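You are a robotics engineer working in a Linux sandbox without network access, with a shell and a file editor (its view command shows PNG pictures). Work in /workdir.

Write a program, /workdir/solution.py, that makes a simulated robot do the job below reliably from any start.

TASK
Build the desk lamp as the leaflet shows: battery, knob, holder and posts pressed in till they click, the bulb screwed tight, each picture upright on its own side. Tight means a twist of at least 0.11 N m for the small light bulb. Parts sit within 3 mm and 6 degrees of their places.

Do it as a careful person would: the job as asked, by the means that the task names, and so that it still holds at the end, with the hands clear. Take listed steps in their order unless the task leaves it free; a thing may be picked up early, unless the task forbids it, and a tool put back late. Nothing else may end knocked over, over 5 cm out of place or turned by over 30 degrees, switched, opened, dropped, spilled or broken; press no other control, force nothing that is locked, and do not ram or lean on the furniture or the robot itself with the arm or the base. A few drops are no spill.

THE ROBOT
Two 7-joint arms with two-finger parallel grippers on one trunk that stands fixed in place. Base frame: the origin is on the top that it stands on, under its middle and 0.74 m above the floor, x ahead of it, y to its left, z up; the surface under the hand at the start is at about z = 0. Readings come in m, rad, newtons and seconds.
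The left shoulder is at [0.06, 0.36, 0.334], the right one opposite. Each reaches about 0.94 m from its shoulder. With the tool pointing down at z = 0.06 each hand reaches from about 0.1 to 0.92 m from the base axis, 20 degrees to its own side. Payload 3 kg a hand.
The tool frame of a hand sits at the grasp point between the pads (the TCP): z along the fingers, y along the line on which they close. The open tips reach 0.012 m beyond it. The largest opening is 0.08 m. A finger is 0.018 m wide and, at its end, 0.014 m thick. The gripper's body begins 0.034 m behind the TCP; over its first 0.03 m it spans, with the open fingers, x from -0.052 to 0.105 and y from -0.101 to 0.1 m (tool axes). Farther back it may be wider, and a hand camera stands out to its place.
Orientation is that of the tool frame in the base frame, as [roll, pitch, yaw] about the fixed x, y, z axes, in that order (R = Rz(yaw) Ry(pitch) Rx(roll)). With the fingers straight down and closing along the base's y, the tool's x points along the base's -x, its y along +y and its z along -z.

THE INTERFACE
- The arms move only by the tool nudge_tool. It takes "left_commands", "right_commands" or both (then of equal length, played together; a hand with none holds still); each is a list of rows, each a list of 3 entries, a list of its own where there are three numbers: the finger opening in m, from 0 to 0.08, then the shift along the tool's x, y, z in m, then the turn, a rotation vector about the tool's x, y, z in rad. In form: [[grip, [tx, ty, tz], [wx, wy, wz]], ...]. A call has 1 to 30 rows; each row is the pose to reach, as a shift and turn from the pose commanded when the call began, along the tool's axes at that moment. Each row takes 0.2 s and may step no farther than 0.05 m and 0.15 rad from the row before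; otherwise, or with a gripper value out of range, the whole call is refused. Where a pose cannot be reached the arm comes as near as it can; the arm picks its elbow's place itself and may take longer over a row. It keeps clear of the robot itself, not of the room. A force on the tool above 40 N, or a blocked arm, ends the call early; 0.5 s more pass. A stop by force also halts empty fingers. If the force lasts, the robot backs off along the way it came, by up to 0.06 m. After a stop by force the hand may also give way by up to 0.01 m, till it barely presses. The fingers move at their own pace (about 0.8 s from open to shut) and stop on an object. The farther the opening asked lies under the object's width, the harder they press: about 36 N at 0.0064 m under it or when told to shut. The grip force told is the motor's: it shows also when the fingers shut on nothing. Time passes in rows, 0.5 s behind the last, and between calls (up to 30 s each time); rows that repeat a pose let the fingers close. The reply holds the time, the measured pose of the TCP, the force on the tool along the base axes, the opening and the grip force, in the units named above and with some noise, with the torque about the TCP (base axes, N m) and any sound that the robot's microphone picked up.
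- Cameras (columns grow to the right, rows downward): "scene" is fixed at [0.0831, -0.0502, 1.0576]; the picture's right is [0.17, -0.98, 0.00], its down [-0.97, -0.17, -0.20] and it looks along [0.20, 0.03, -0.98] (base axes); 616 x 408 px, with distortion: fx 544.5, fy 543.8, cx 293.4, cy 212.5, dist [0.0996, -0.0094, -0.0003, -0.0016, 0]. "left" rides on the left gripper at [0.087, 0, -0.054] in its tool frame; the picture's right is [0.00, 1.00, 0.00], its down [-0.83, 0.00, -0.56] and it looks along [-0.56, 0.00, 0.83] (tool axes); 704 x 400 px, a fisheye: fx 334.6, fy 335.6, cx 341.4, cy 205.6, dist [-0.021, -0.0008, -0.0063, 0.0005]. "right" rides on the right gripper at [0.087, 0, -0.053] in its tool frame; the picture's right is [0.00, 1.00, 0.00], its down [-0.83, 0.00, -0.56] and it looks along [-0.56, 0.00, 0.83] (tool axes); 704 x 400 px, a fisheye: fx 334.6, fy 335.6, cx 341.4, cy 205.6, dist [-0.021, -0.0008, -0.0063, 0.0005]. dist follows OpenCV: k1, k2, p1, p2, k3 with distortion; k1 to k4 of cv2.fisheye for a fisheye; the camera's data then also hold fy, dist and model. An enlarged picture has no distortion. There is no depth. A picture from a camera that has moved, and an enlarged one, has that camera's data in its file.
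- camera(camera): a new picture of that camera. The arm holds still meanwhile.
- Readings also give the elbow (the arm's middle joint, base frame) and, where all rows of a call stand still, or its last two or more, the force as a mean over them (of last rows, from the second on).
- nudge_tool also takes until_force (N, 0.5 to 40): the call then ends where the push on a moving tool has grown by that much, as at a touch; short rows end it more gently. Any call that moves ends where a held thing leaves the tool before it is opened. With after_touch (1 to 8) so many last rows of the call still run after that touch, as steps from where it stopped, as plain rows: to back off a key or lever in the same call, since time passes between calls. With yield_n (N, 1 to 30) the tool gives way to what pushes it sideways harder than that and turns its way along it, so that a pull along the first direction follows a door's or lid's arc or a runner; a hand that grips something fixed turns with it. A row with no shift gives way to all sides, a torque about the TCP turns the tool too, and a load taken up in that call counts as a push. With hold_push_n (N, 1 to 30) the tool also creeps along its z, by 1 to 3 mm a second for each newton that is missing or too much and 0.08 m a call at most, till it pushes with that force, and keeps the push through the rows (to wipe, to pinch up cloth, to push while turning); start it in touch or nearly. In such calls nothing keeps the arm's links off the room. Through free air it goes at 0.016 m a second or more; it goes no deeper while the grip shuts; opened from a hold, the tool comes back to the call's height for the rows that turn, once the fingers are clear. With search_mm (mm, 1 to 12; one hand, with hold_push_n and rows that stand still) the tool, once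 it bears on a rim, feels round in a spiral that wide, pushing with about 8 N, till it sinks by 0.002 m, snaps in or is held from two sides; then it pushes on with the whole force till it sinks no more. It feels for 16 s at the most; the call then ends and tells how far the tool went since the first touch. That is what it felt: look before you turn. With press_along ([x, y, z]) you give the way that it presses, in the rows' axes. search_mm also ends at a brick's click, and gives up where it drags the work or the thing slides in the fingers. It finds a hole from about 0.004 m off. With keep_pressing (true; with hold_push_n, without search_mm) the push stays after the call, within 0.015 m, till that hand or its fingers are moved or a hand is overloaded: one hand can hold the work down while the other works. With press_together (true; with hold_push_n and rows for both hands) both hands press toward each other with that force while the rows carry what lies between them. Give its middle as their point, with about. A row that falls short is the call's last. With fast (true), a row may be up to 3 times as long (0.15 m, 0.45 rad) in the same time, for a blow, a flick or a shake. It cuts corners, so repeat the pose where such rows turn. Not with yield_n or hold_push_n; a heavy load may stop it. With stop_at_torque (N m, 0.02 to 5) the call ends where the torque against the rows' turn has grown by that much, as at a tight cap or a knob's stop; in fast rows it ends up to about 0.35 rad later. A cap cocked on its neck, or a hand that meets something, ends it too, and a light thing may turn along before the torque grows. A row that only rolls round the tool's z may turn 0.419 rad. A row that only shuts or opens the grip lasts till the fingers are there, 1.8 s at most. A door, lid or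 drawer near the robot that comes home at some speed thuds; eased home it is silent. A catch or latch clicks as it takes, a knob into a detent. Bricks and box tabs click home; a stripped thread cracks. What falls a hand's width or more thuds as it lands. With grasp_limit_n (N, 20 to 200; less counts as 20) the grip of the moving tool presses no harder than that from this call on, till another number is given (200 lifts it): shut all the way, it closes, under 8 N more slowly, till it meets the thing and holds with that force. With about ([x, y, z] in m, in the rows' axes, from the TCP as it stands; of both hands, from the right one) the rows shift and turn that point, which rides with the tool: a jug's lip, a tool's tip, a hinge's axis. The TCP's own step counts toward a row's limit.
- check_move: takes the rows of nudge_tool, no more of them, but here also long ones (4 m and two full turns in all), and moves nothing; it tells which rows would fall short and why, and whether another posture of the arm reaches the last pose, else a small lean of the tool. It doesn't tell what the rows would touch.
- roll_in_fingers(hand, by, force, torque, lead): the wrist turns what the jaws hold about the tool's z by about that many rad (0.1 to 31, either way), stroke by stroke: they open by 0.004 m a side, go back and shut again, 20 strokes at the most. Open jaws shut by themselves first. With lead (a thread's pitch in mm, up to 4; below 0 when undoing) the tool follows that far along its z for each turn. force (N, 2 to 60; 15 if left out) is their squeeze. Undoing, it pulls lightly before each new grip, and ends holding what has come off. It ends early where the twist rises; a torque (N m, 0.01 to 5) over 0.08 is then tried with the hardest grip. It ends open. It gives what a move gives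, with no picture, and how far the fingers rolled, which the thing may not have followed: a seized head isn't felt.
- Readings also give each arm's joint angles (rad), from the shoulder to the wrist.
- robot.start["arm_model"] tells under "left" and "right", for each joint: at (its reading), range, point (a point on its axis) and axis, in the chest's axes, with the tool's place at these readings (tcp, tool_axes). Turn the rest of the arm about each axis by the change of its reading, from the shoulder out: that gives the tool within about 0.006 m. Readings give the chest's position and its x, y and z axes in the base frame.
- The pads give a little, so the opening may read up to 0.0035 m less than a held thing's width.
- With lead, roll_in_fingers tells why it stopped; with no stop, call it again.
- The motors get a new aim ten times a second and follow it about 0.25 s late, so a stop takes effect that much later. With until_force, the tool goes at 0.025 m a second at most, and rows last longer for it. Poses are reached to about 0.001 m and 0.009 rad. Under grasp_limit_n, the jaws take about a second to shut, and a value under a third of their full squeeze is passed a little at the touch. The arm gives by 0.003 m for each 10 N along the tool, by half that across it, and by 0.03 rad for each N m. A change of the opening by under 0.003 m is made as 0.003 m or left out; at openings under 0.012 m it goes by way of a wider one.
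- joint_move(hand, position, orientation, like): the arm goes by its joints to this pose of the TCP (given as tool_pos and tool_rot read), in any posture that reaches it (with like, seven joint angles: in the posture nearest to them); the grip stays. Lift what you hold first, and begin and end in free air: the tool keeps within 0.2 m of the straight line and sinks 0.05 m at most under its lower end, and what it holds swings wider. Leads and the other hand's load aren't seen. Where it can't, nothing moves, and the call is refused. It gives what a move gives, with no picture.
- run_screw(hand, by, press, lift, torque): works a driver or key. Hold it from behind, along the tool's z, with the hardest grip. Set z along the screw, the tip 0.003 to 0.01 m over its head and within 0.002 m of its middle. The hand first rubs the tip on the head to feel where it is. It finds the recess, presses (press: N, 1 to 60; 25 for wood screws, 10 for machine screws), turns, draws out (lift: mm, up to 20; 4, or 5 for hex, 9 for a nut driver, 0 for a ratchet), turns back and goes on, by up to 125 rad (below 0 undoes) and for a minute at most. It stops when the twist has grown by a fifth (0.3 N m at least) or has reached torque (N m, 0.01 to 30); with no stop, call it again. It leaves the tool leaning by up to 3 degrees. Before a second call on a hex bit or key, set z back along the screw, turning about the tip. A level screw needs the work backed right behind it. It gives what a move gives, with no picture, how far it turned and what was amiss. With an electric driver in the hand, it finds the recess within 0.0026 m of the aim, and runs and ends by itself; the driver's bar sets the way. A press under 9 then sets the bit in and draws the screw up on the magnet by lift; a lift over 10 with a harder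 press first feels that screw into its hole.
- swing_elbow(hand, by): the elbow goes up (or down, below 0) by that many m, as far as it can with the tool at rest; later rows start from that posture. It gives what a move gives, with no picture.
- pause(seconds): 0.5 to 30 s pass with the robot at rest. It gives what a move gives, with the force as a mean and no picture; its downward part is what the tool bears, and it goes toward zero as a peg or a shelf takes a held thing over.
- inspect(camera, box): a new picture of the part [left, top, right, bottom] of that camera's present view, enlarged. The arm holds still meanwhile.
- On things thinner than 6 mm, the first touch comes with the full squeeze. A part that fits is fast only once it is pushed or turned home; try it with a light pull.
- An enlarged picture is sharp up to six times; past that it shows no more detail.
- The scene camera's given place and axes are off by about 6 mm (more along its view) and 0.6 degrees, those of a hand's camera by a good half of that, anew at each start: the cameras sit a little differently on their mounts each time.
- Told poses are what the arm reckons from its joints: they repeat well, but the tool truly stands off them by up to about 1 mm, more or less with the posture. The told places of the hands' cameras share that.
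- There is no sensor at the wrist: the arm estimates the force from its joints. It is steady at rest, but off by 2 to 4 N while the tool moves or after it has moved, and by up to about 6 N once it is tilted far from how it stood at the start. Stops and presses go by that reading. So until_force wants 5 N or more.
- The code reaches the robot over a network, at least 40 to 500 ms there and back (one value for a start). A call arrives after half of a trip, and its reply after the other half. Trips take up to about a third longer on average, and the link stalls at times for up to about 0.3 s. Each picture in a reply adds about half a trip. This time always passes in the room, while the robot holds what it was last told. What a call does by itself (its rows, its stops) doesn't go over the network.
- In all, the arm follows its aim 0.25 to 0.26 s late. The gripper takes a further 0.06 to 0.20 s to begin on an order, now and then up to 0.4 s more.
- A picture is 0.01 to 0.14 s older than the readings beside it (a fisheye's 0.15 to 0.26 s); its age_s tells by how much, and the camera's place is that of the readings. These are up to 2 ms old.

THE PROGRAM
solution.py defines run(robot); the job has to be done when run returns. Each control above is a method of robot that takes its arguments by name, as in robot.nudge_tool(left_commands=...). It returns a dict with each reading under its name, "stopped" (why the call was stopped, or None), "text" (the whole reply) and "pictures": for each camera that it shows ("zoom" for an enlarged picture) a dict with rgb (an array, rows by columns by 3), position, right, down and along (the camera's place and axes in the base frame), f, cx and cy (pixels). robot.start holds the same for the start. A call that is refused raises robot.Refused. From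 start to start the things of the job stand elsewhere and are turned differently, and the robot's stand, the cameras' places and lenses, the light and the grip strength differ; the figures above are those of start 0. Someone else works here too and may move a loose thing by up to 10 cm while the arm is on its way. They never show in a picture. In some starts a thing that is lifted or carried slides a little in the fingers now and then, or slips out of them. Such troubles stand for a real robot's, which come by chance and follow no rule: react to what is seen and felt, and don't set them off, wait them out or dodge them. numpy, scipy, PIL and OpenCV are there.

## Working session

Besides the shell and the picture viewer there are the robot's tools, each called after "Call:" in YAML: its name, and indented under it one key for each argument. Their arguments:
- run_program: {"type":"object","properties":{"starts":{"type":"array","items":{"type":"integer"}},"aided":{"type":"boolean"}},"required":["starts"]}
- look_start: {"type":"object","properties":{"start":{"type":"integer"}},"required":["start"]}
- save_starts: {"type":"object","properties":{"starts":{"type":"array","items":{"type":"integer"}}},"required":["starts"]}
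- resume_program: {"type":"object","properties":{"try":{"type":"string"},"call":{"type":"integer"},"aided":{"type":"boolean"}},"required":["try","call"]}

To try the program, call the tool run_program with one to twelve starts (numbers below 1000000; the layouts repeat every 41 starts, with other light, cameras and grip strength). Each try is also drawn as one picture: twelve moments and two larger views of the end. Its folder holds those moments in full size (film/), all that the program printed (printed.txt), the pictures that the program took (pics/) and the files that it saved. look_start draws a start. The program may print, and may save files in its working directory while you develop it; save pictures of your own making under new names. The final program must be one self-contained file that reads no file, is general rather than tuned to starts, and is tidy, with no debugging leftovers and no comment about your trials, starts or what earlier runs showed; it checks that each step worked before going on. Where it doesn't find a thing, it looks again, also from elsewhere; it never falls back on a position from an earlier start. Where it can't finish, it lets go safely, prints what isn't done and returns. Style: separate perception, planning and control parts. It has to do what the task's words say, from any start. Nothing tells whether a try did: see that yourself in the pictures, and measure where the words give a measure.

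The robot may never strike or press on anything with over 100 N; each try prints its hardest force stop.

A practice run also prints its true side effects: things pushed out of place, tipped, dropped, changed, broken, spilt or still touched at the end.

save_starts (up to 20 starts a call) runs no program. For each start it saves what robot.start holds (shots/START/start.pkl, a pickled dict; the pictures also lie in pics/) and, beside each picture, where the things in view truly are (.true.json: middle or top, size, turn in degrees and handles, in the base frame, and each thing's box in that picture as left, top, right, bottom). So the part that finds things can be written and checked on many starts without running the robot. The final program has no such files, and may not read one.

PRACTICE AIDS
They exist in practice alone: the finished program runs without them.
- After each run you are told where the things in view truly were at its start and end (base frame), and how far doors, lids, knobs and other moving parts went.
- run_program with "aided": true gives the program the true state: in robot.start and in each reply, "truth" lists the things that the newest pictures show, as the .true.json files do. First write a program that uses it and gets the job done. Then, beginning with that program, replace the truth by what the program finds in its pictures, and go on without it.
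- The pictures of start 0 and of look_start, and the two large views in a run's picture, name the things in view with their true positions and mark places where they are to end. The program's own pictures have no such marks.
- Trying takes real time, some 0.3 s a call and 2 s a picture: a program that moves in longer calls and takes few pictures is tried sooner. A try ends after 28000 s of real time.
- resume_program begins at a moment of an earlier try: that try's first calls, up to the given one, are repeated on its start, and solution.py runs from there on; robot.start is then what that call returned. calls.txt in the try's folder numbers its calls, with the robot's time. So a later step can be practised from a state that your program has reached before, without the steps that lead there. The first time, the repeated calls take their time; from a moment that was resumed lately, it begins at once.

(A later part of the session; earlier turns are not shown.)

```bash
cd /workdir/dev; cat p5_plan.py
```

```text
# ======================================================================================
# Planning: the robot's body, the room it has, postures and routes
# ======================================================================================

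def spheres(first, last, radius, count):
    """A row of spheres (x, y, z, radius) from one point to another, given in mm."""
    return np.c_[np.linspace(first, last, count), np.full(count, radius)] * MM


def finger_spheres(opening):
    one = np.vstack([spheres((x, y, 7), (x, y, -6), 5, 3) for x in (-4.2, 4.2) for y in (5, 9)]
                    + [spheres((x, 15, -14), (x, 21, -33), 7, 4) for x in (-4, 4)])
    one[:, 1] += opening / 2
    return np.vstack([one, one * (1, -1, 1, 1)])


PALM_SPHERES = np.vstack(
    [spheres((x, -91, -47), (x, 91, -47), 14, 15) for x in (-7, 7)]
    + [spheres((0, -83, z), (0, 83, z), 24, 9) for z in (-62, -84)]
    + [spheres((-41, y, -60), (-41, y, -79), 14, 3) for y in (-6, 6)]
    + [spheres((88, y, -55), (95, y, -62), 21, 2) for y in (-3, 3)]
    + [spheres((30, 0, -94), (72, 0, -71), 10, 5), spheres((0, -76, -122), (0, 76, -122), 30, 7),
       spheres((0, 0, -135), (0, 0, -240), 50, 5)])


def hand_spheres(opening):
    return np.vstack([finger_spheres(opening), PALM_SPHERES])


def thing_spheres(thing):
    """Spheres that fill a thing's bulk."""
    parts = []
    for corners in thing.shape.bulk:
        low, high = corners.min(0), corners.max(0)
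        radius = (high - low).min() / 2
        grid = [np.linspace(a + radius, b - radius, 1 + math.ceil((b - a - 2 * radius) / max(radius, 0.012) - 1e-6))
                for a, b in zip(low, high)]
        centres = apply(thing.pose, np.stack(np.meshgrid(*grid), -1).reshape(-1, 3))
        parts.append(np.c_[centres, np.full(len(centres), 1.2 * radius)])
    return np.vstack(parts)


def carry(poses, balls):
    """Spheres given in a frame, for each of that frame's poses: n x spheres x 4."""
    centres = balls[:, :3] @ poses[:, :3, :3].transpose(0, 2, 1) + poses[:, None, :3, 3]
    return np.concatenate([centres, np.broadcast_to(balls[:, 3:], centres.shape[:2] + (1,))], 2)


def room_to_boxes(balls, boxes, enough=0.05):
    """For each set of spheres the least distance to the boxes (pose, corners), up to `enough`."""
    flat = balls.reshape(-1, 4)
    low, high = flat[:, :3] - flat[:, 3:] - enough, flat[:, :3] + flat[:, 3:] + enough
    room = np.full(len(flat), enough)
    for pose, corners in boxes:
        placed = apply(pose, corners)
        near = np.flatnonzero(low[:, 2] < placed[:, 2].max())
        near = near[((low[near] < placed.max(0)) & (high[near] > placed.min(0))).all(1)]
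        local = apply(inv(pose), flat[near, :3])
        beyond = np.maximum(corners.min(0) - local, local - corners.max(0))
        distance = np.linalg.norm(np.maximum(beyond, 0), axis=1) + np.minimum(beyond.max(1), 0)
        room[near] = np.minimum(room[near], distance - flat[near, 3])
    return room.reshape(balls.shape[:2]).min(1)


def room_between(a, b):
    """For each pair of sets of spheres (or one set against many) the least distance."""
    square = ((a[..., :3] ** 2).sum(-1)[..., None] + (b[..., :3] ** 2).sum(-1)[..., None, :]
              - 2 * a[..., :3] @ np.swapaxes(b[..., :3], -1, -2))
    return (np.sqrt(np.maximum(square, 0)) - a[..., 3:] - b[..., None, :, 3]).min((-1, -2))


class Chain:
    """Kinematics and bulk of one arm, from the model that the robot tells."""

    ELBOW_ROLLS = (0.0, 0.5, -0.5, 1.0, -1.0)
    JOINT_MARGIN = 0.07

    def __init__(self, start, hand):
        model = start["arm_model"][hand]
        chest = np.array(start["chest position"])
        self.at = np.array(model["at"])
        self.low, self.high = np.array(model["range"]).T
        self.points = np.array(model["point"]) + chest
        self.axes = unit(np.array(model["axis"]))
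        self.tool = shift(*(np.array(model["tcp"]) + chest))
        self.tool[:3, :3] = Rotation.from_matrix(np.array(model["tool_axes"]).T).as_matrix()
        self.cross = np.cross(np.eye(3), self.axes[:, None, :])
        self.shoulder = self.points[0]
        self.link_of, self.balls = self._link_spheres()

    def _link_spheres(self):
        point, axis = self.points, self.axes
        inward = -np.sign(self.shoulder[1]) * axis[5]
        upper = unit(point[2] - point[1])
        fore = axis[4] * np.sign(axis[4] @ (point[4] - point[3]))
        knee = point[4] - fore * (fore @ (point[4] - point[3]))
        rows = [(0, point[1] - 0.065 * axis[1], point[1] + 0.065 * axis[1], 0.07, 3),
                (1, point[1] + 0.08 * upper, point[2] - 0.05 * upper, 0.072, 3),
                (2, point[3] - 0.055 * axis[3], point[3] + 0.055 * axis[3], 0.074, 3),
                (3, knee + 0.04 * fore, knee + 0.19 * fore, 0.074, 3),
                (4, point[4] - 0.17 * fore + 0.045 * inward, point[4] + 0.085 * inward, 0.06, 4),
                (4, point[4] - 0.005 * inward, point[4] + 0.03 * inward, 0.066, 2)]
        return (np.concatenate([np.full(count, link) for link, _, _, _, count in rows]),
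                np.vstack([np.c_[np.linspace(a, b, count), np.full(count, r)] for _, a, b, r, count in rows]))

    def links(self, q):
        """How each of the seven links is displaced at the postures q (n x 7): n x 7 x 4 x 4."""
        angle = (np.atleast_2d(q) - self.at)[..., None, None]
        rot = np.eye(3) + np.sin(angle) * self.cross + (1 - np.cos(angle)) * (self.cross @ self.cross)
        out = np.zeros(angle.shape[:2] + (4, 4))
        out[..., :3, :3] = rot
        out[..., :3, 3] = self.points - (rot @ self.points[..., None])[..., 0]
        out[..., 3, 3] = 1
        for j in range(1, 7):
            out[:, j] = out[:, j - 1] @ out[:, j]
        return out

    def tool_at(self, q):
        return self.links(q)[:, 6] @ self.tool

    def spheres_at(self, q):
        links = self.links(q)[:, self.link_of]
        centres = (links[..., :3, :3] @ self.balls[:, :3, None])[..., 0] + links[..., :3, 3]
        return np.concatenate([centres, np.broadcast_to(self.balls[:, 3:], centres.shape[:2] + (1,))], 2)

    def solve(self, goals, seeds):
        """Postures for the tool poses, from the seeds and with their third joints kept; and which are valid."""
        q = np.array(np.broadcast_to(seeds, (len(goals), 7)))
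        low, high = self.low + self.JOINT_MARGIN, self.high - self.JOINT_MARGIN
        todo = np.arange(len(q))
        for _ in range(25):
            links = self.links(q[todo])
            tool = links[:, 6] @ self.tool
            rot = Rotation.from_matrix(goals[todo, :3, :3] @ tool[:, :3, :3].transpose(0, 2, 1)).as_rotvec()
            miss = np.c_[goals[todo, :3, 3] - tool[:, :3, 3], 0.3 * rot]
            axes = (links[..., :3, :3] @ self.axes[..., None])[..., 0]
            points = (links[..., :3, :3] @ self.points[..., None])[..., 0] + links[..., :3, 3]
            jac = np.concatenate([np.cross(axes, tool[:, None, :3, 3] - points), 0.3 * axes], 2)
            jac[:, 2] = 0
            step = (jac @ np.linalg.solve(jac.transpose(0, 2, 1) @ jac + 1e-4 * np.eye(6), miss[..., None]))[..., 0]
            q[todo] += step * np.minimum(1, 0.5 / (np.abs(step).max(1, keepdims=True) + 1e-9))
            q[:, :6] = np.clip(q[:, :6], low[:6], high[:6])
            todo = todo[np.linalg.norm(miss, axis=1) > 3e-4]
            if not len(todo):
                break
        valid = np.ones(len(q), bool)
        valid[todo] = False
        return q, valid

    def follow(self, paths, roll):
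        """Postures along short tool paths (n x k x 4 x 4) with the given third joint; and which are valid."""
        away = paths[:, 0, :3, 3] - 0.2 * paths[:, 0, :3, 2] - self.shoulder
        q = np.tile([0.0, -0.1, roll, 2.3, 0.0, 0.95, 0.0], (len(paths), 1))
        q[:, 0] = self.axes[0, 2] * np.arctan2(away[:, 1], away[:, 0]) - 0.8 * roll
        twist = self.tool_at(q)[:, :3, :3].transpose(0, 2, 1) @ paths[:, 0, :3, :3]
        q[:, 6] = (self.axes[6] @ self.tool[:3, 2]) * np.arctan2(twist[:, 1, 0] - twist[:, 0, 1],
                                                                 twist[:, 0, 0] + twist[:, 1, 1])
        postures, valid = np.zeros(paths.shape[:2] + (7,)), np.ones(len(paths), bool)
        middle = (self.low[6] + self.high[6]) / 2
        for k in range(paths.shape[1]):
            if valid.any():
                q[valid], valid[valid] = self.solve(paths[valid, k], q[valid])
            if k == 0:
                q[:, 6] = middle + (q[:, 6] - middle + math.pi) % (2 * math.pi) - math.pi
            postures[:, k] = q
        valid &= (np.abs(postures[..., 6] - middle) < self.high[6] - middle - 2 * self.JOINT_MARGIN).all(1)
        return postures, valid & (np.abs(np.diff(postures, axis=1)).max((1, 2), initial=0) < 0.9)

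    def roll_to(self, q, angle):
        """The turn about the tool's z that brings the wrist to an angle from the middle of its range."""
        return angle - (self.axes[6] @ self.tool[:3, 2]) * (q[6] - (self.low[6] + self.high[6]) / 2)

    def strain(self, q):
        """How awkward postures are: near the joints' ends, or with the elbow or wrist rolled."""
        to_end = np.minimum(q - self.low, self.high - q)
        return np.maximum(0, 1 - to_end / 0.4).sum(-1) + 0.5 * np.abs(q[..., 2]) + 0.15 * np.abs(q[..., 4])


class World:
    """Where things are believed to be, by name, and the bounds of the work top.

    `carriers` tells, for a part that sits in the stand, the rack or the base, which of them it moves with."""

    def __init__(self, shoulders):
        self.things, self.carriers = {}, {}
        self.right_wall, self.back_wall = -0.52, 0.75
        self.mounts = [box((-100, 45), 110, (0, 130)), box((-300, -25), 80, (0, 900)), box((-250, 60), 260, (780, 1000))]
        self.mounts += [b + (x / MM, y / MM, 0) for x, y, _ in shoulders
                        for b in (box((-160, 72), 190, (0, 25)), box((-150, 66), 150, (0, 150)), box(120, 120, (0, 300)))]

    def put(self, name, thing, carrier=None):
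        self.things[name], self.carriers[name] = thing, carrier

    def take(self, name):
        self.things.pop(name, None)
        self.carriers.pop(name, None)

    def riders(self, name):
        return [rider for rider, carrier in self.carriers.items() if carrier == name]

    def move(self, name, pose):
        motion = pose @ inv(self.things[name].pose)
        for each in (name, *self.riders(name)):
            self.things[each] = Thing(self.things[each].shape, motion @ self.things[each].pose)

    def whole(self, name):
        """A thing with all that rides on it."""
        return joined(*[self.things[each] for each in (name, *self.riders(name))])

    def others(self, *names):
        return [thing for name, thing in self.things.items() if name not in names]

    def walls(self):
        return [(np.eye(4), box(4, (self.right_wall - 1, self.right_wall), 4)),
                (np.eye(4), box((self.back_wall, self.back_wall + 1), 4, 4))]

    def boxes(self, skip=()):
        return (self.walls() + [(np.eye(4), b * MM) for b in self.mounts]
                + [(thing.pose, b) for thing in self.others(*skip) for b in thing.shape.bulk])


class Planner:
    """Judges tool poses and postures for one arm against the world and the other arm."""

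    TABLE_GAP = 1.2 * MM

    def __init__(self, world, chains):
        self.world, self.chains = world, chains
        self.homes = {hand: chain.follow((shift(0.33, 0.95 * chain.shoulder[1], 0.47) @ FINGERS_DOWN)[None, None], 0.0)[0][0, 0]
                      for hand, chain in chains.items()}

    def hand_room(self, poses, balls, skip=()):
        """The room round a hand at tool poses; below zero where it meets a thing or the table."""
        placed = carry(poses, balls)
        height = (placed[..., 2] - 1.15 * placed[..., 3]).min(1) - self.TABLE_GAP + 0.75 * MM
        return np.where(height < 0, height, room_to_boxes(placed, self.world.boxes(skip)))

    def body(self, hand, q, balls):
        chain = self.chains[hand]
        return np.concatenate([chain.spheres_at(q), carry(chain.tool_at(q), balls)], 1)

    def arm_room(self, hand, q, other):
        """The room round an arm's links and wrist; `other` is the other arm's spheres, or None."""
        chain = self.chains[hand]
        body = self.body(hand, q, PALM_SPHERES[::2])
        links = body[:, :len(chain.balls)]
        room = np.minimum(room_to_boxes(links[:, chain.link_of >= 2], self.world.boxes()),
                          room_to_boxes(links, self.world.walls()))
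        room = np.minimum(room, (links[..., 2] - links[..., 3]).min(1))
        room = np.minimum(room, room_between(body[:, len(chain.balls) - 2:], links[:, chain.link_of <= 1]))
        return room if other is None else np.minimum(room, room_between(body, other) - 0.01)

    def postures(self, hand, paths, other=None):
        """The best postures along each short tool path, and their cost (infinite where there are none)."""
        chain = self.chains[hand]
        best, cost = np.zeros(paths.shape[:2] + (7,)), np.full(len(paths), np.inf)
        for roll in chain.ELBOW_ROLLS:
            todo = np.flatnonzero(cost > 0.5 * abs(roll) + 0.3)
            if not len(todo):
                break
            q, valid = chain.follow(paths[todo], roll)
            todo, q = todo[valid], q[valid]
            if len(todo):
                room = self.arm_room(hand, q.reshape(-1, 7), other).reshape(q.shape[:2]).min(1)
                price = np.where(room > 0.004, chain.strain(q).max(1) + np.maximum(0, 1 - room / 0.03), np.inf)
                better = price < cost[todo]
                best[todo[better]], cost[todo[better]] = q[better], price[better]
        return best, cost

    def route(self, hand, start, goal, balls, other, skip=()):
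        """Postures to pass through from start to goal, each leg straight in the joints; None if none is free."""
        chain = self.chains[hand]

        def room(q):
            placed = carry(chain.tool_at(q), balls)
            around = np.minimum(room_to_boxes(placed, self.world.boxes(skip)), (placed[..., 2] - placed[..., 3]).min(1))
            return np.minimum(np.minimum(around, room_between(placed, other)), self.arm_room(hand, q, other) + 0.015)

        def free(a, b):
            q = np.linspace(a, b, 3 + int(np.abs((b - a) * (1, 1, 1, 1, 0.6, 0.6, 0.3)).max() / 0.025))
            wanted = np.full(len(q), 0.025)
            for end, had in zip((start, goal), at_ends):
                wanted = np.minimum(wanted, had - 0.002 + 0.04 * np.abs(q - end).max(1))
            return (room(q) > wanted).all()

        def lifted(q, by):
            raised, valid = chain.solve(shift(z=by)[None] @ chain.tool_at(q), q)
            return [raised[0]] if valid[0] and chain.low[6] < raised[0, 6] < chain.high[6] else []

        at_ends = room(np.array([start, goal]))
        home = self.homes[hand]
        vias = [[]]
        for by in (0.06, 0.13, 0.22):
            first, last = lifted(start, by), lifted(goal, by)
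            vias += [first, last, first + last]
        vias += [[home], first + [home] + last]
        scatter = np.random.default_rng(0).normal(size=(60, 7)) * (0.5, 0.4, 0.3, 0.4, 0.5, 0.4, 0.6)
        for k, via in enumerate(np.clip((start + goal + home) / 3 + scatter, chain.low + 0.2, chain.high - 0.2)):
            vias.append([via] if k % 2 else lifted(start, 0.06) + [via] + lifted(goal, 0.06))
        for via in vias:
            stops = [start, *via, goal]
            if all(free(a, b) for a, b in zip(stops, stops[1:])):
                return stops[1:]
        return None
```

```bash
cd /workdir/dev; cat p6_moves.py p7_control.py
```

```text
# ======================================================================================
# Planning: the parts, how each may be held, and the way from where it lies to its seat
# ======================================================================================

@dataclass
class Grasp:
    """The tool's pose in a part's frame, and the part's width between the pads."""
    pose: np.ndarray
    width: float

    @property
    def opening(self):
        return min(self.width + 0.011, 0.08)


@dataclass
class Part:
    """`seats` are equally right poses on the base; the part first meets its place `entry` above them."""
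    name: str
    shape: Shape
    seats: list
    grasps: list
    entry: float
    fit: str = "loose"


def pinches(height, width, turns, pitches, rolls=(0,)):
    """Grasps at a height (mm) on a part's axis: turned about it in steps, pitched away from it and rolled (degrees)."""
    return [Grasp(shift(z=height * MM) @ turn(z=2 * math.pi * k / turns) @ FINGERS_DOWN
                  @ turn(y=math.radians(pitch)) @ turn(z=math.radians(roll)), width * MM)
            for k in range(turns) for pitch in pitches for roll in rolls]


def seats(x, y, z, turns, yaw=0.0):
    return [flat_pose(x * MM, y * MM, yaw + 2 * math.pi * k / turns, z * MM) for k in range(turns)]


def panel(name, x, y):
    return Part(name, PANELS[name], seats(x, LAMP_AXIS_Y + y, DECK, 2, math.pi / 2 if x else 0.0),
                pinches(100, 3, 2, (0, 15, -15)), 110 * MM, "slide")


SIDEWAYS = (60, 75, 90, 105, 120, -60, -75, -90, -105, -120)
POST_NAMES = [f"post {k + 1}" for k in range(4)]
STEPS = [
    Part("battery", BATTERY, seats(CLIP_X, CONTROLS_Y, DECK, 1), pinches(14, 26.5, 2, (0, 15, -15, 30)), 9 * MM, "click"),
    Part("knob", KNOB, seats(SHAFT_X, CONTROLS_Y, 24.5, 12), pinches(14, 23.6, 12, (0, 25, -20)), 11 * MM, "click"),
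    Part("holder", HOLDER, seats(0, LAMP_AXIS_Y, DECK, 4),
         pinches(23, 28, 24, (0,)) + pinches(0, 28, 24, SIDEWAYS) + pinches(13, 28, 24, SIDEWAYS)
         + pinches(7.5, 37, 24, (90,), (90, -90)), 11 * MM, "click"),
    Part("bulb", BULB, seats(0, LAMP_AXIS_Y, DECK + 11.3, 12),
         pinches(46, 35, 12, (0,)) + pinches(7, 13.4, 24, SIDEWAYS) + pinches(43.5, 35, 24, SIDEWAYS, (0, 20, -20)), 15 * MM, "screw"),
    *[Part(name, POST, seats(x, y, DECK, 4), pinches(100, 16, 4, (0, 15, -15)), 11 * MM, "click")
      for name, (x, y) in zip(POST_NAMES, POST_HOLES)],
    panel("tree", 0, 40), panel("rocket", -40, 0), panel("star", 40, 0), panel("heart", 0, -40),
    Part("roof", ROOF, seats(0, LAMP_AXIS_Y, DECK + 110, 4), pinches(19.5, 18, 12, (0, 25, -20)), 9 * MM)]


@dataclass
class Reach:
    """A way for a hand to bring a grasp to a part's pose: by the joints to `posture`, then straight on."""
    hand: str
    grasp: Grasp
    pose: np.ndarray
    before: np.ndarray
    posture: np.ndarray = None
    cost: float = math.inf

    @property
    def tool(self):
        return self.pose @ self.grasp.pose


def cheapest(reaches):
    return min(reaches, key=lambda reach: reach.cost, default=None)


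def camera_pose(target, distance, azimuth, slant):
    """A camera that faces the target along the azimuth, slanted from straight down."""
    return shift(*target) @ turn(z=azimuth) @ turn(y=-slant) @ shift(z=distance) @ FINGERS_DOWN @ turn(z=math.pi / 2)


class Tactics:
    """Chooses grasps, seats, places to hand a part over or to lay it down, and places to look from."""

    STAND_OFF, HOVER = 0.06, 0.035
    LENS = np.array([0.087, 0.0, -0.054])

    def __init__(self, planner):
        self.planner, self.world = planner, planner.world
        self.parked = {hand: planner.body(hand, planner.homes[hand], hand_spheres(0.08))[0] for hand in HANDS}

    def feasible(self, reaches, skip=(), alone=True):
        """Those of the reaches that are free, with their postures and costs filled in."""
        out = []
        for hand, opening in {(reach.hand, reach.grasp.opening) for reach in reaches}:
            group = [reach for reach in reaches if (reach.hand, reach.grasp.opening) == (hand, opening)]
            paths = np.array([np.linspace(reach.before, reach.tool, 5) for reach in group])
            room = self.planner.hand_room(paths.reshape(-1, 4, 4), hand_spheres(opening), skip).reshape(-1, 5).min(1)
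            free = np.flatnonzero(room > 0.5 * MM)
            postures, costs = self.planner.postures(hand, paths[free, ::2], self.parked[OTHER[hand]] if alone else None)
            for k, posture, cost in zip(free, postures, costs):
                group[k].posture, group[k].cost = posture[0], cost + 1.5 * max(0.0, 1 - room[k] / 0.012)
            out += [reach for reach in group if math.isfinite(reach.cost)]
        return sorted(out, key=lambda reach: reach.cost)

    def hidden_share(self, reach, shape, skip):
        """How much of the shape at the reach's pose is hidden from the camera at the reach's start."""
        eye, points = apply(reach.before, self.LENS), apply(reach.pose, (shape.corners + shape.middle) / 2)
        hidden = np.zeros(len(points), bool)
        for thing in self.world.others(*skip):
            if np.linalg.norm(thing.middle - eye) < thing.shape.radius + 0.25:
                hidden |= thing.shape.hides(apply(inv(thing.pose), eye), apply(inv(thing.pose), points))
        return hidden.mean()

    def picks(self, part, pose):
        """The ways to take hold of a part that rests at a pose, its fingers drawn back where the table is near."""
        reaches, tips = [], box(18, 1, (0, 12)) * MM
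        for grasp in part.grasps:
            tool = pose @ grasp.pose
            if tool[2, 2] > -0.8 or abs(tool[2, 1]) > 0.3:
                continue
            lowest = apply(tool, tips)[:, 2].min() - abs(tool[2, 1]) * (grasp.opening / 2 + 0.014)
            back = max(0.0, (1.6 * MM - lowest) / -tool[2, 2])
            if back < 0.007:
                grasp = Grasp(grasp.pose @ shift(z=-back), grasp.width)
                reaches += [Reach(hand, grasp, pose, pose @ grasp.pose @ shift(z=-self.STAND_OFF)) for hand in HANDS]
        reaches = self.feasible(reaches, [part.name])
        for reach in reaches:
            reach.cost += 2.5 * lean_of(reach.tool @ FINGERS_DOWN) + 2 * self.hidden_share(reach, part.shape, [part.name])
        return sorted(reaches, key=lambda reach: reach.cost)

    def seatings(self, part, hand, grasps):
        """The ways in which a hand could seat the part, holding it by one of the grasps."""
        upright = [g for g in grasps if lean_of(g.pose @ FINGERS_DOWN) < (0.12 if part.fit == "screw" else 0.6)]
        poses = [self.world.things["base"].pose @ seat for seat in part.seats]
        reaches = self.feasible([Reach(hand, grasp, pose, shift(z=part.entry + self.HOVER) @ pose @ grasp.pose)
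                                 for grasp in upright for pose in poses], [part.name])
        for reach in reaches:
            reach.cost += lean_of(reach.tool @ FINGERS_DOWN)
        return sorted(reaches, key=lambda reach: reach.cost)

    def partners(self, held, grasps):
        """Those grasps that the other hand can come to while the part is held by `held`, with the room left."""
        giver = carry(held.pose[None], hand_spheres(held.opening))[0]
        out = []
        for grasp in grasps:
            path = np.array([grasp.pose @ shift(z=-back) for back in (0, 0.02, self.STAND_OFF)])
            room = room_between(carry(path, hand_spheres(grasp.opening)), giver).min()
            palm_room = room_between(carry(path[:1], PALM_SPHERES), giver).min()
            if room > 1.5 * MM and palm_room > 0.008:
                out.append((grasp, palm_room))
        return out

    def final_grasps(self, part):
        """For each hand, the part's grasps by which it could seat it."""
        return {hand: list({id(r.grasp): r.grasp for r in self.seatings(part, hand, part.grasps)}.values()) for hand in HANDS}

    def pick(self, part, pose, finals):
        """The best way to pick a part up, and how many changes of grasp it will still need."""
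        options = []
        for reach in self.picks(part, pose):
            if options and min(options, key=lambda option: option[0])[0] < reach.cost:
                break
            seating = cheapest(self.seatings(part, reach.hand, [reach.grasp]))
            if seating:
                options.append((reach.cost + seating.cost, 0, reach))
            elif partners := self.partners(reach.grasp, finals[OTHER[reach.hand]]):
                options.append((reach.cost + 4 - 30 * min(max(room for _, room in partners), 0.025), 1, reach))
            elif self.world.carriers.get(part.name) is None:
                options.append((reach.cost + 8, 2, reach))
        _, changes, reach = min(options, key=lambda option: option[0], default=(0, math.inf, None))
        return reach, changes

    def meeting(self, part, giver, held, finals):
        """Where two hands can pass a part: the giver's reach and the taker's, or None."""
        taker = OTHER[giver]
        places = [shift(x, y, z) @ turn(z=yaw) @ turn(y=tilt) for z in (0.17, 0.23, 0.3) for x in (0.3, 0.38, 0.46)
                  for y in (-0.06, 0.06) for yaw in (0, 0.5, -0.5) for tilt in (0, -0.4)]
        partners = self.partners(held, finals[taker])
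        for grasp, _ in sorted(partners, key=lambda p: -min(p[1], 0.025) - 0.02 * abs(p[0].pose[:3, 1] @ held.pose[:3, 1]))[:3]:
            along = {giver: held.pose[:3, 2], taker: grasp.pose[:3, 2]}
            across = unit(along["right"] - along["left"])
            ahead = unit(np.cross(across, 1e-3 * held.pose[:3, 0] - along["right"] - along["left"]))
            frame = shift(*grasp.pose[:3, 3])
            frame[:3, :3] = np.c_[ahead, across, np.cross(ahead, across)]
            pairs = [[Reach(hand, g, place @ inv(frame), place @ inv(frame) @ g.pose @ shift(z=-self.STAND_OFF))
                      for hand, g in ((giver, held), (taker, grasp))] for place in places]
            self.feasible([reach for pair in pairs for reach in pair], [part.name], alone=False)
            for give, take in sorted(pairs, key=lambda pair: pair[0].cost + pair[1].cost + 5 * pair[1].tool[2, 3]):
                if math.isfinite(give.cost + take.cost) and self._apart(give, take):
                    return give, take
        return None

    def _apart(self, *reaches):
        """Whether two arms keep their links off each other at the ends of their reaches."""
        bodies, links = [], []
        for reach in reaches:
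            chain = self.planner.chains[reach.hand]
            q = chain.solve(reach.tool[None], reach.posture)[0]
            bodies.append(self.planner.body(reach.hand, q, PALM_SPHERES))
            links.append(chain.spheres_at(q))
        return min(room_between(links[0], bodies[1])[0], room_between(links[1], bodies[0])[0]) > 0.03

    def resting_place(self, part, hand, held, finals):
        """A free place on the table from which the held part can be taken further, or None."""
        rests = [stance for stance in STANCES[part.shape] if (stance @ held.pose)[2, 2] < -0.8]
        rests = [turn(z=k * math.pi / 4) @ stance for stance in rests[:1] for k in range(8)]
        spots = np.array([(x, y, 0.012, 0.0) for x in np.arange(0.16, 0.58, 0.03) for y in np.arange(-0.3, 0.36, 0.03)])
        room = room_to_boxes(spots[:, None], self.world.boxes([part.name]), 0.2) - part.shape.radius
        merit = np.minimum(room, 0.06) - 0.1 * np.linalg.norm(spots[:, :2] - (0.36, 0.0), axis=1)
        for k in [k for k in np.argsort(-merit) if room[k] > 0.008][:12]:
            poses = [shift(*(spots[k, :2] - apply(rest, part.shape.middle)[:2])) @ rest for rest in rests]
            for reach in self.feasible([Reach(hand, held, pose, shift(z=self.HOVER) @ pose @ held.pose) for pose in poses]):
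                if self.pick(part, reach.pose, finals)[1] < 2:
                    return reach
        return None

    def vantages(self, hand, cameras, mount, balls, other=None):
        """Those camera poses that the hand can take up, as (cost, camera pose, posture)."""
        tools, other = np.array(cameras) @ inv(mount), self.parked[OTHER[hand]] if other is None else other
        free = np.flatnonzero((self.planner.hand_room(tools, balls) > 0.03) & (room_between(carry(tools, balls), other) > 0.05))
        postures, costs = self.planner.postures(hand, tools[free, None], other)
        return [(cost, cameras[k], q[0]) for k, q, cost in zip(free, postures, costs) if math.isfinite(cost)]


# ======================================================================================
# Control: moving the arms and taking pictures
# ======================================================================================

class Setback(Exception):
    """A step didn't work; it may be tried again."""


class Lost(Setback):
    """A thing isn't where it was believed to be."""


class Link:
    """The connection to the robot, with its latest readings."""

    def __init__(self, robot):
        self.robot, self.reading = robot, robot.start
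        self.at_rest = True

    def act(self, control, **arguments):
        try:
            self.reading = getattr(self.robot, control)(**arguments)
        except self.robot.Refused as refusal:
            raise Setback(f"{control} was refused: {refusal}") from refusal
        self.at_rest = control == "pause"
        return self.reading

    def rest(self):
        if not self.at_rest:
            self.act("pause", seconds=0.5)


class Arm:
    """One arm. `aim` is the tool pose from which the robot counts its rows; `load` is what it holds, in the tool frame."""

    WIDE = 0.08

    def __init__(self, link, hand, chain):
        self.link, self.hand, self.chain = link, hand, chain
        self.aim, self.grip, self.load = self.pose, self.WIDE, None

    def read(self, name):
        return self.link.reading[f"{self.hand}_{name}"]

    @property
    def pose(self):
        pose = shift(*self.read("tool_pos"))
        pose[:3, :3] = Rotation.from_euler("xyz", self.read("tool_rot")).as_matrix()
        return pose

    @property
    def joints(self):
        return np.array(self.read("joint angles"))

    @property
    def width(self):
        return self.read("grip_width")

    @property
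    def held(self):
        """The load in the room's frame."""
        return Thing(self.load.shape, self.pose @ self.load.pose)

    @property
    def bulk(self):
        balls = hand_spheres(self.width)
        return balls if self.load is None else np.vstack([balls, thing_spheres(self.load)])

    @property
    def fingers(self):
        return [Thing(FINGER, self.pose @ turn(z=side) @ shift(y=self.width / 2)) for side in (0, math.pi)]

    def play(self, poses, **options):
        """Runs the tool through the poses, one row each; returns the reply."""
        for first in range(0, len(poses), 30):
            batch = poses[first:first + 30]
            steps = [step_of(inv(self.aim) @ pose) for pose in batch]
            rows = [[self.grip, step[:3].tolist(), step[3:].tolist()] for step in steps]
            reply = self.link.act("nudge_tool", **{f"{self.hand}_commands": rows}, **options)
            self.aim = self.pose if reply["stopped"] else batch[-1]
            if reply["stopped"]:
                break
        return reply

    def line(self, goal, step, start=None):
        start = self.aim if start is None else start
        move = step_of(inv(start) @ goal)
        count = max(1, math.ceil(np.linalg.norm(move[:3]) / step), math.ceil(np.linalg.norm(move[3:]) / 0.1))
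        return [start @ step_pose(move * k / count) for k in range(1, count + 1)]

    def glide(self, goal, step=0.025, **options):
        return self.play(self.line(goal, step), **options)

    def steer(self, goal, step=0.025, **options):
        """Glides from where the tool is measured to be, which takes out what it lags behind its aim."""
        self.link.rest()
        self.aim = self.pose
        return self.glide(goal, step, **options)

    def relax(self):
        """Takes off whatever push the tool is left with."""
        self.link.rest()
        self.glide(self.pose)

    def set_grip(self, opening, **options):
        self.grip = float(np.clip(opening, 0, self.WIDE))
        return self.play([self.aim], **options)

    def swing(self, stops):
        """Goes by the joints through the postures, in legs short enough to stay on the planned way."""
        for stop in stops:
            start = self.joints
            legs = math.ceil(np.abs((stop - start) * (1, 1, 1, 1, 0.7, 0.7, 0.3)).max() / 0.9)
            for q in np.linspace(start, stop, legs + 1)[1:]:
                goal = self.chain.tool_at(q)[0]
                reply = self.link.act("joint_move", hand=self.hand, position=goal[:3, 3].tolist(), like=q.tolist(),
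                                      orientation=Rotation.from_matrix(goal[:3, :3]).as_euler("xyz").tolist())
                self.aim = self.pose if reply["stopped"] else goal
                if reply["stopped"]:
                    raise Setback(reply["stopped"])


class Eye:
    """A hand's camera. `mount` is its pose in the tool frame, put right by calibration."""

    def __init__(self, link, arm):
        self.link, self.arm = link, arm
        self.lens = link.robot.start["pictures"][arm.hand]
        told = shift(*self.lens["position"])
        told[:3, :3] = Rotation.from_matrix(np.c_[self.lens["right"], self.lens["down"], self.lens["along"]]).as_matrix()
        self.mount, self.balance = inv(arm.pose) @ told, None

    def box_round(self, points, margin):
        """The part of the fisheye picture that shows the points (camera frame), with a margin in px."""
        lens, across = self.lens, np.linalg.norm(points[:, :2], axis=1, keepdims=True)
        angle = np.arctan2(across, points[:, 2:])
        bent = angle * (1 + sum(k * angle ** (2 * n + 2) for n, k in enumerate(lens["dist"])))
        pixels = points[:, :2] / np.maximum(across, 1e-9) * bent * (lens["f"], lens["fy"]) + (lens["cx"], lens["cy"])
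        size = np.array(lens["rgb"].shape[1::-1])
        low = np.clip(pixels.min(0) - margin, size * (0.15, 0), size * (0.85, 1) - 60)
        high = np.clip(pixels.max(0) + margin, low + 60, size * (0.85, 1))
        return [int(v) for v in (*low, *high)]

    def snap(self, points, other):
        """A view of the given points of the room, or a wide one; the other arm's hand may be in the way."""
        self.link.rest()
        pose = self.arm.pose @ self.mount
        seen = box(1.4, 1.4, (1, 1)) if points is None else apply(inv(pose), points)
        picture = self.link.robot.inspect(camera=self.arm.hand, box=self.box_round(seen, 12))["pictures"]["zoom"]
        view = View(picture, pose, self.balance, [*self.arm.fingers, *other.fingers, Thing(PALM, other.pose)])
        self.balance = view.balance
        return view


class Crew:
    """Both arms with their cameras, and what they know of the room."""

    def __init__(self, robot):
        self.link = Link(robot)
        chains = {hand: Chain(robot.start, hand) for hand in HANDS}
        self.arms = {hand: Arm(self.link, hand, chains[hand]) for hand in HANDS}
        self.eyes = {hand: Eye(self.link, self.arms[hand]) for hand in HANDS}
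        self.world = World([chain.shoulder for chain in chains.values()])
        self.planner = Planner(self.world, chains)
        self.tactics = Tactics(self.planner)

    def body(self, hand):
        return self.planner.body(hand, self.arms[hand].joints, self.arms[hand].bulk)[0]

    def travel(self, hand, posture, alone=True):
        """Takes an arm to a posture along a free route; with `alone`, the other arm is parked first."""
        arm, other = self.arms[hand], self.arms[OTHER[hand]]
        if alone:
            self.park(other.hand)
        if np.abs(arm.joints - posture).max() > 0.04:
            route = self.planner.route(hand, arm.joints, posture, arm.bulk, self.body(other.hand))
            if route is None:
                raise Setback(f"the {hand} arm finds no free way")
            arm.swing(route)

    def park(self, hand):
        self.travel(hand, self.planner.homes[hand], alone=False)

    def look(self, hand, points=None):
        return self.eyes[hand].snap(points, self.arms[OTHER[hand]])

    def vantages(self, hand, cameras, alone=True):
        other = None if alone else self.body(OTHER[hand])
        return self.tactics.vantages(hand, cameras, self.eyes[hand].mount, self.arms[hand].bulk, other)
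```

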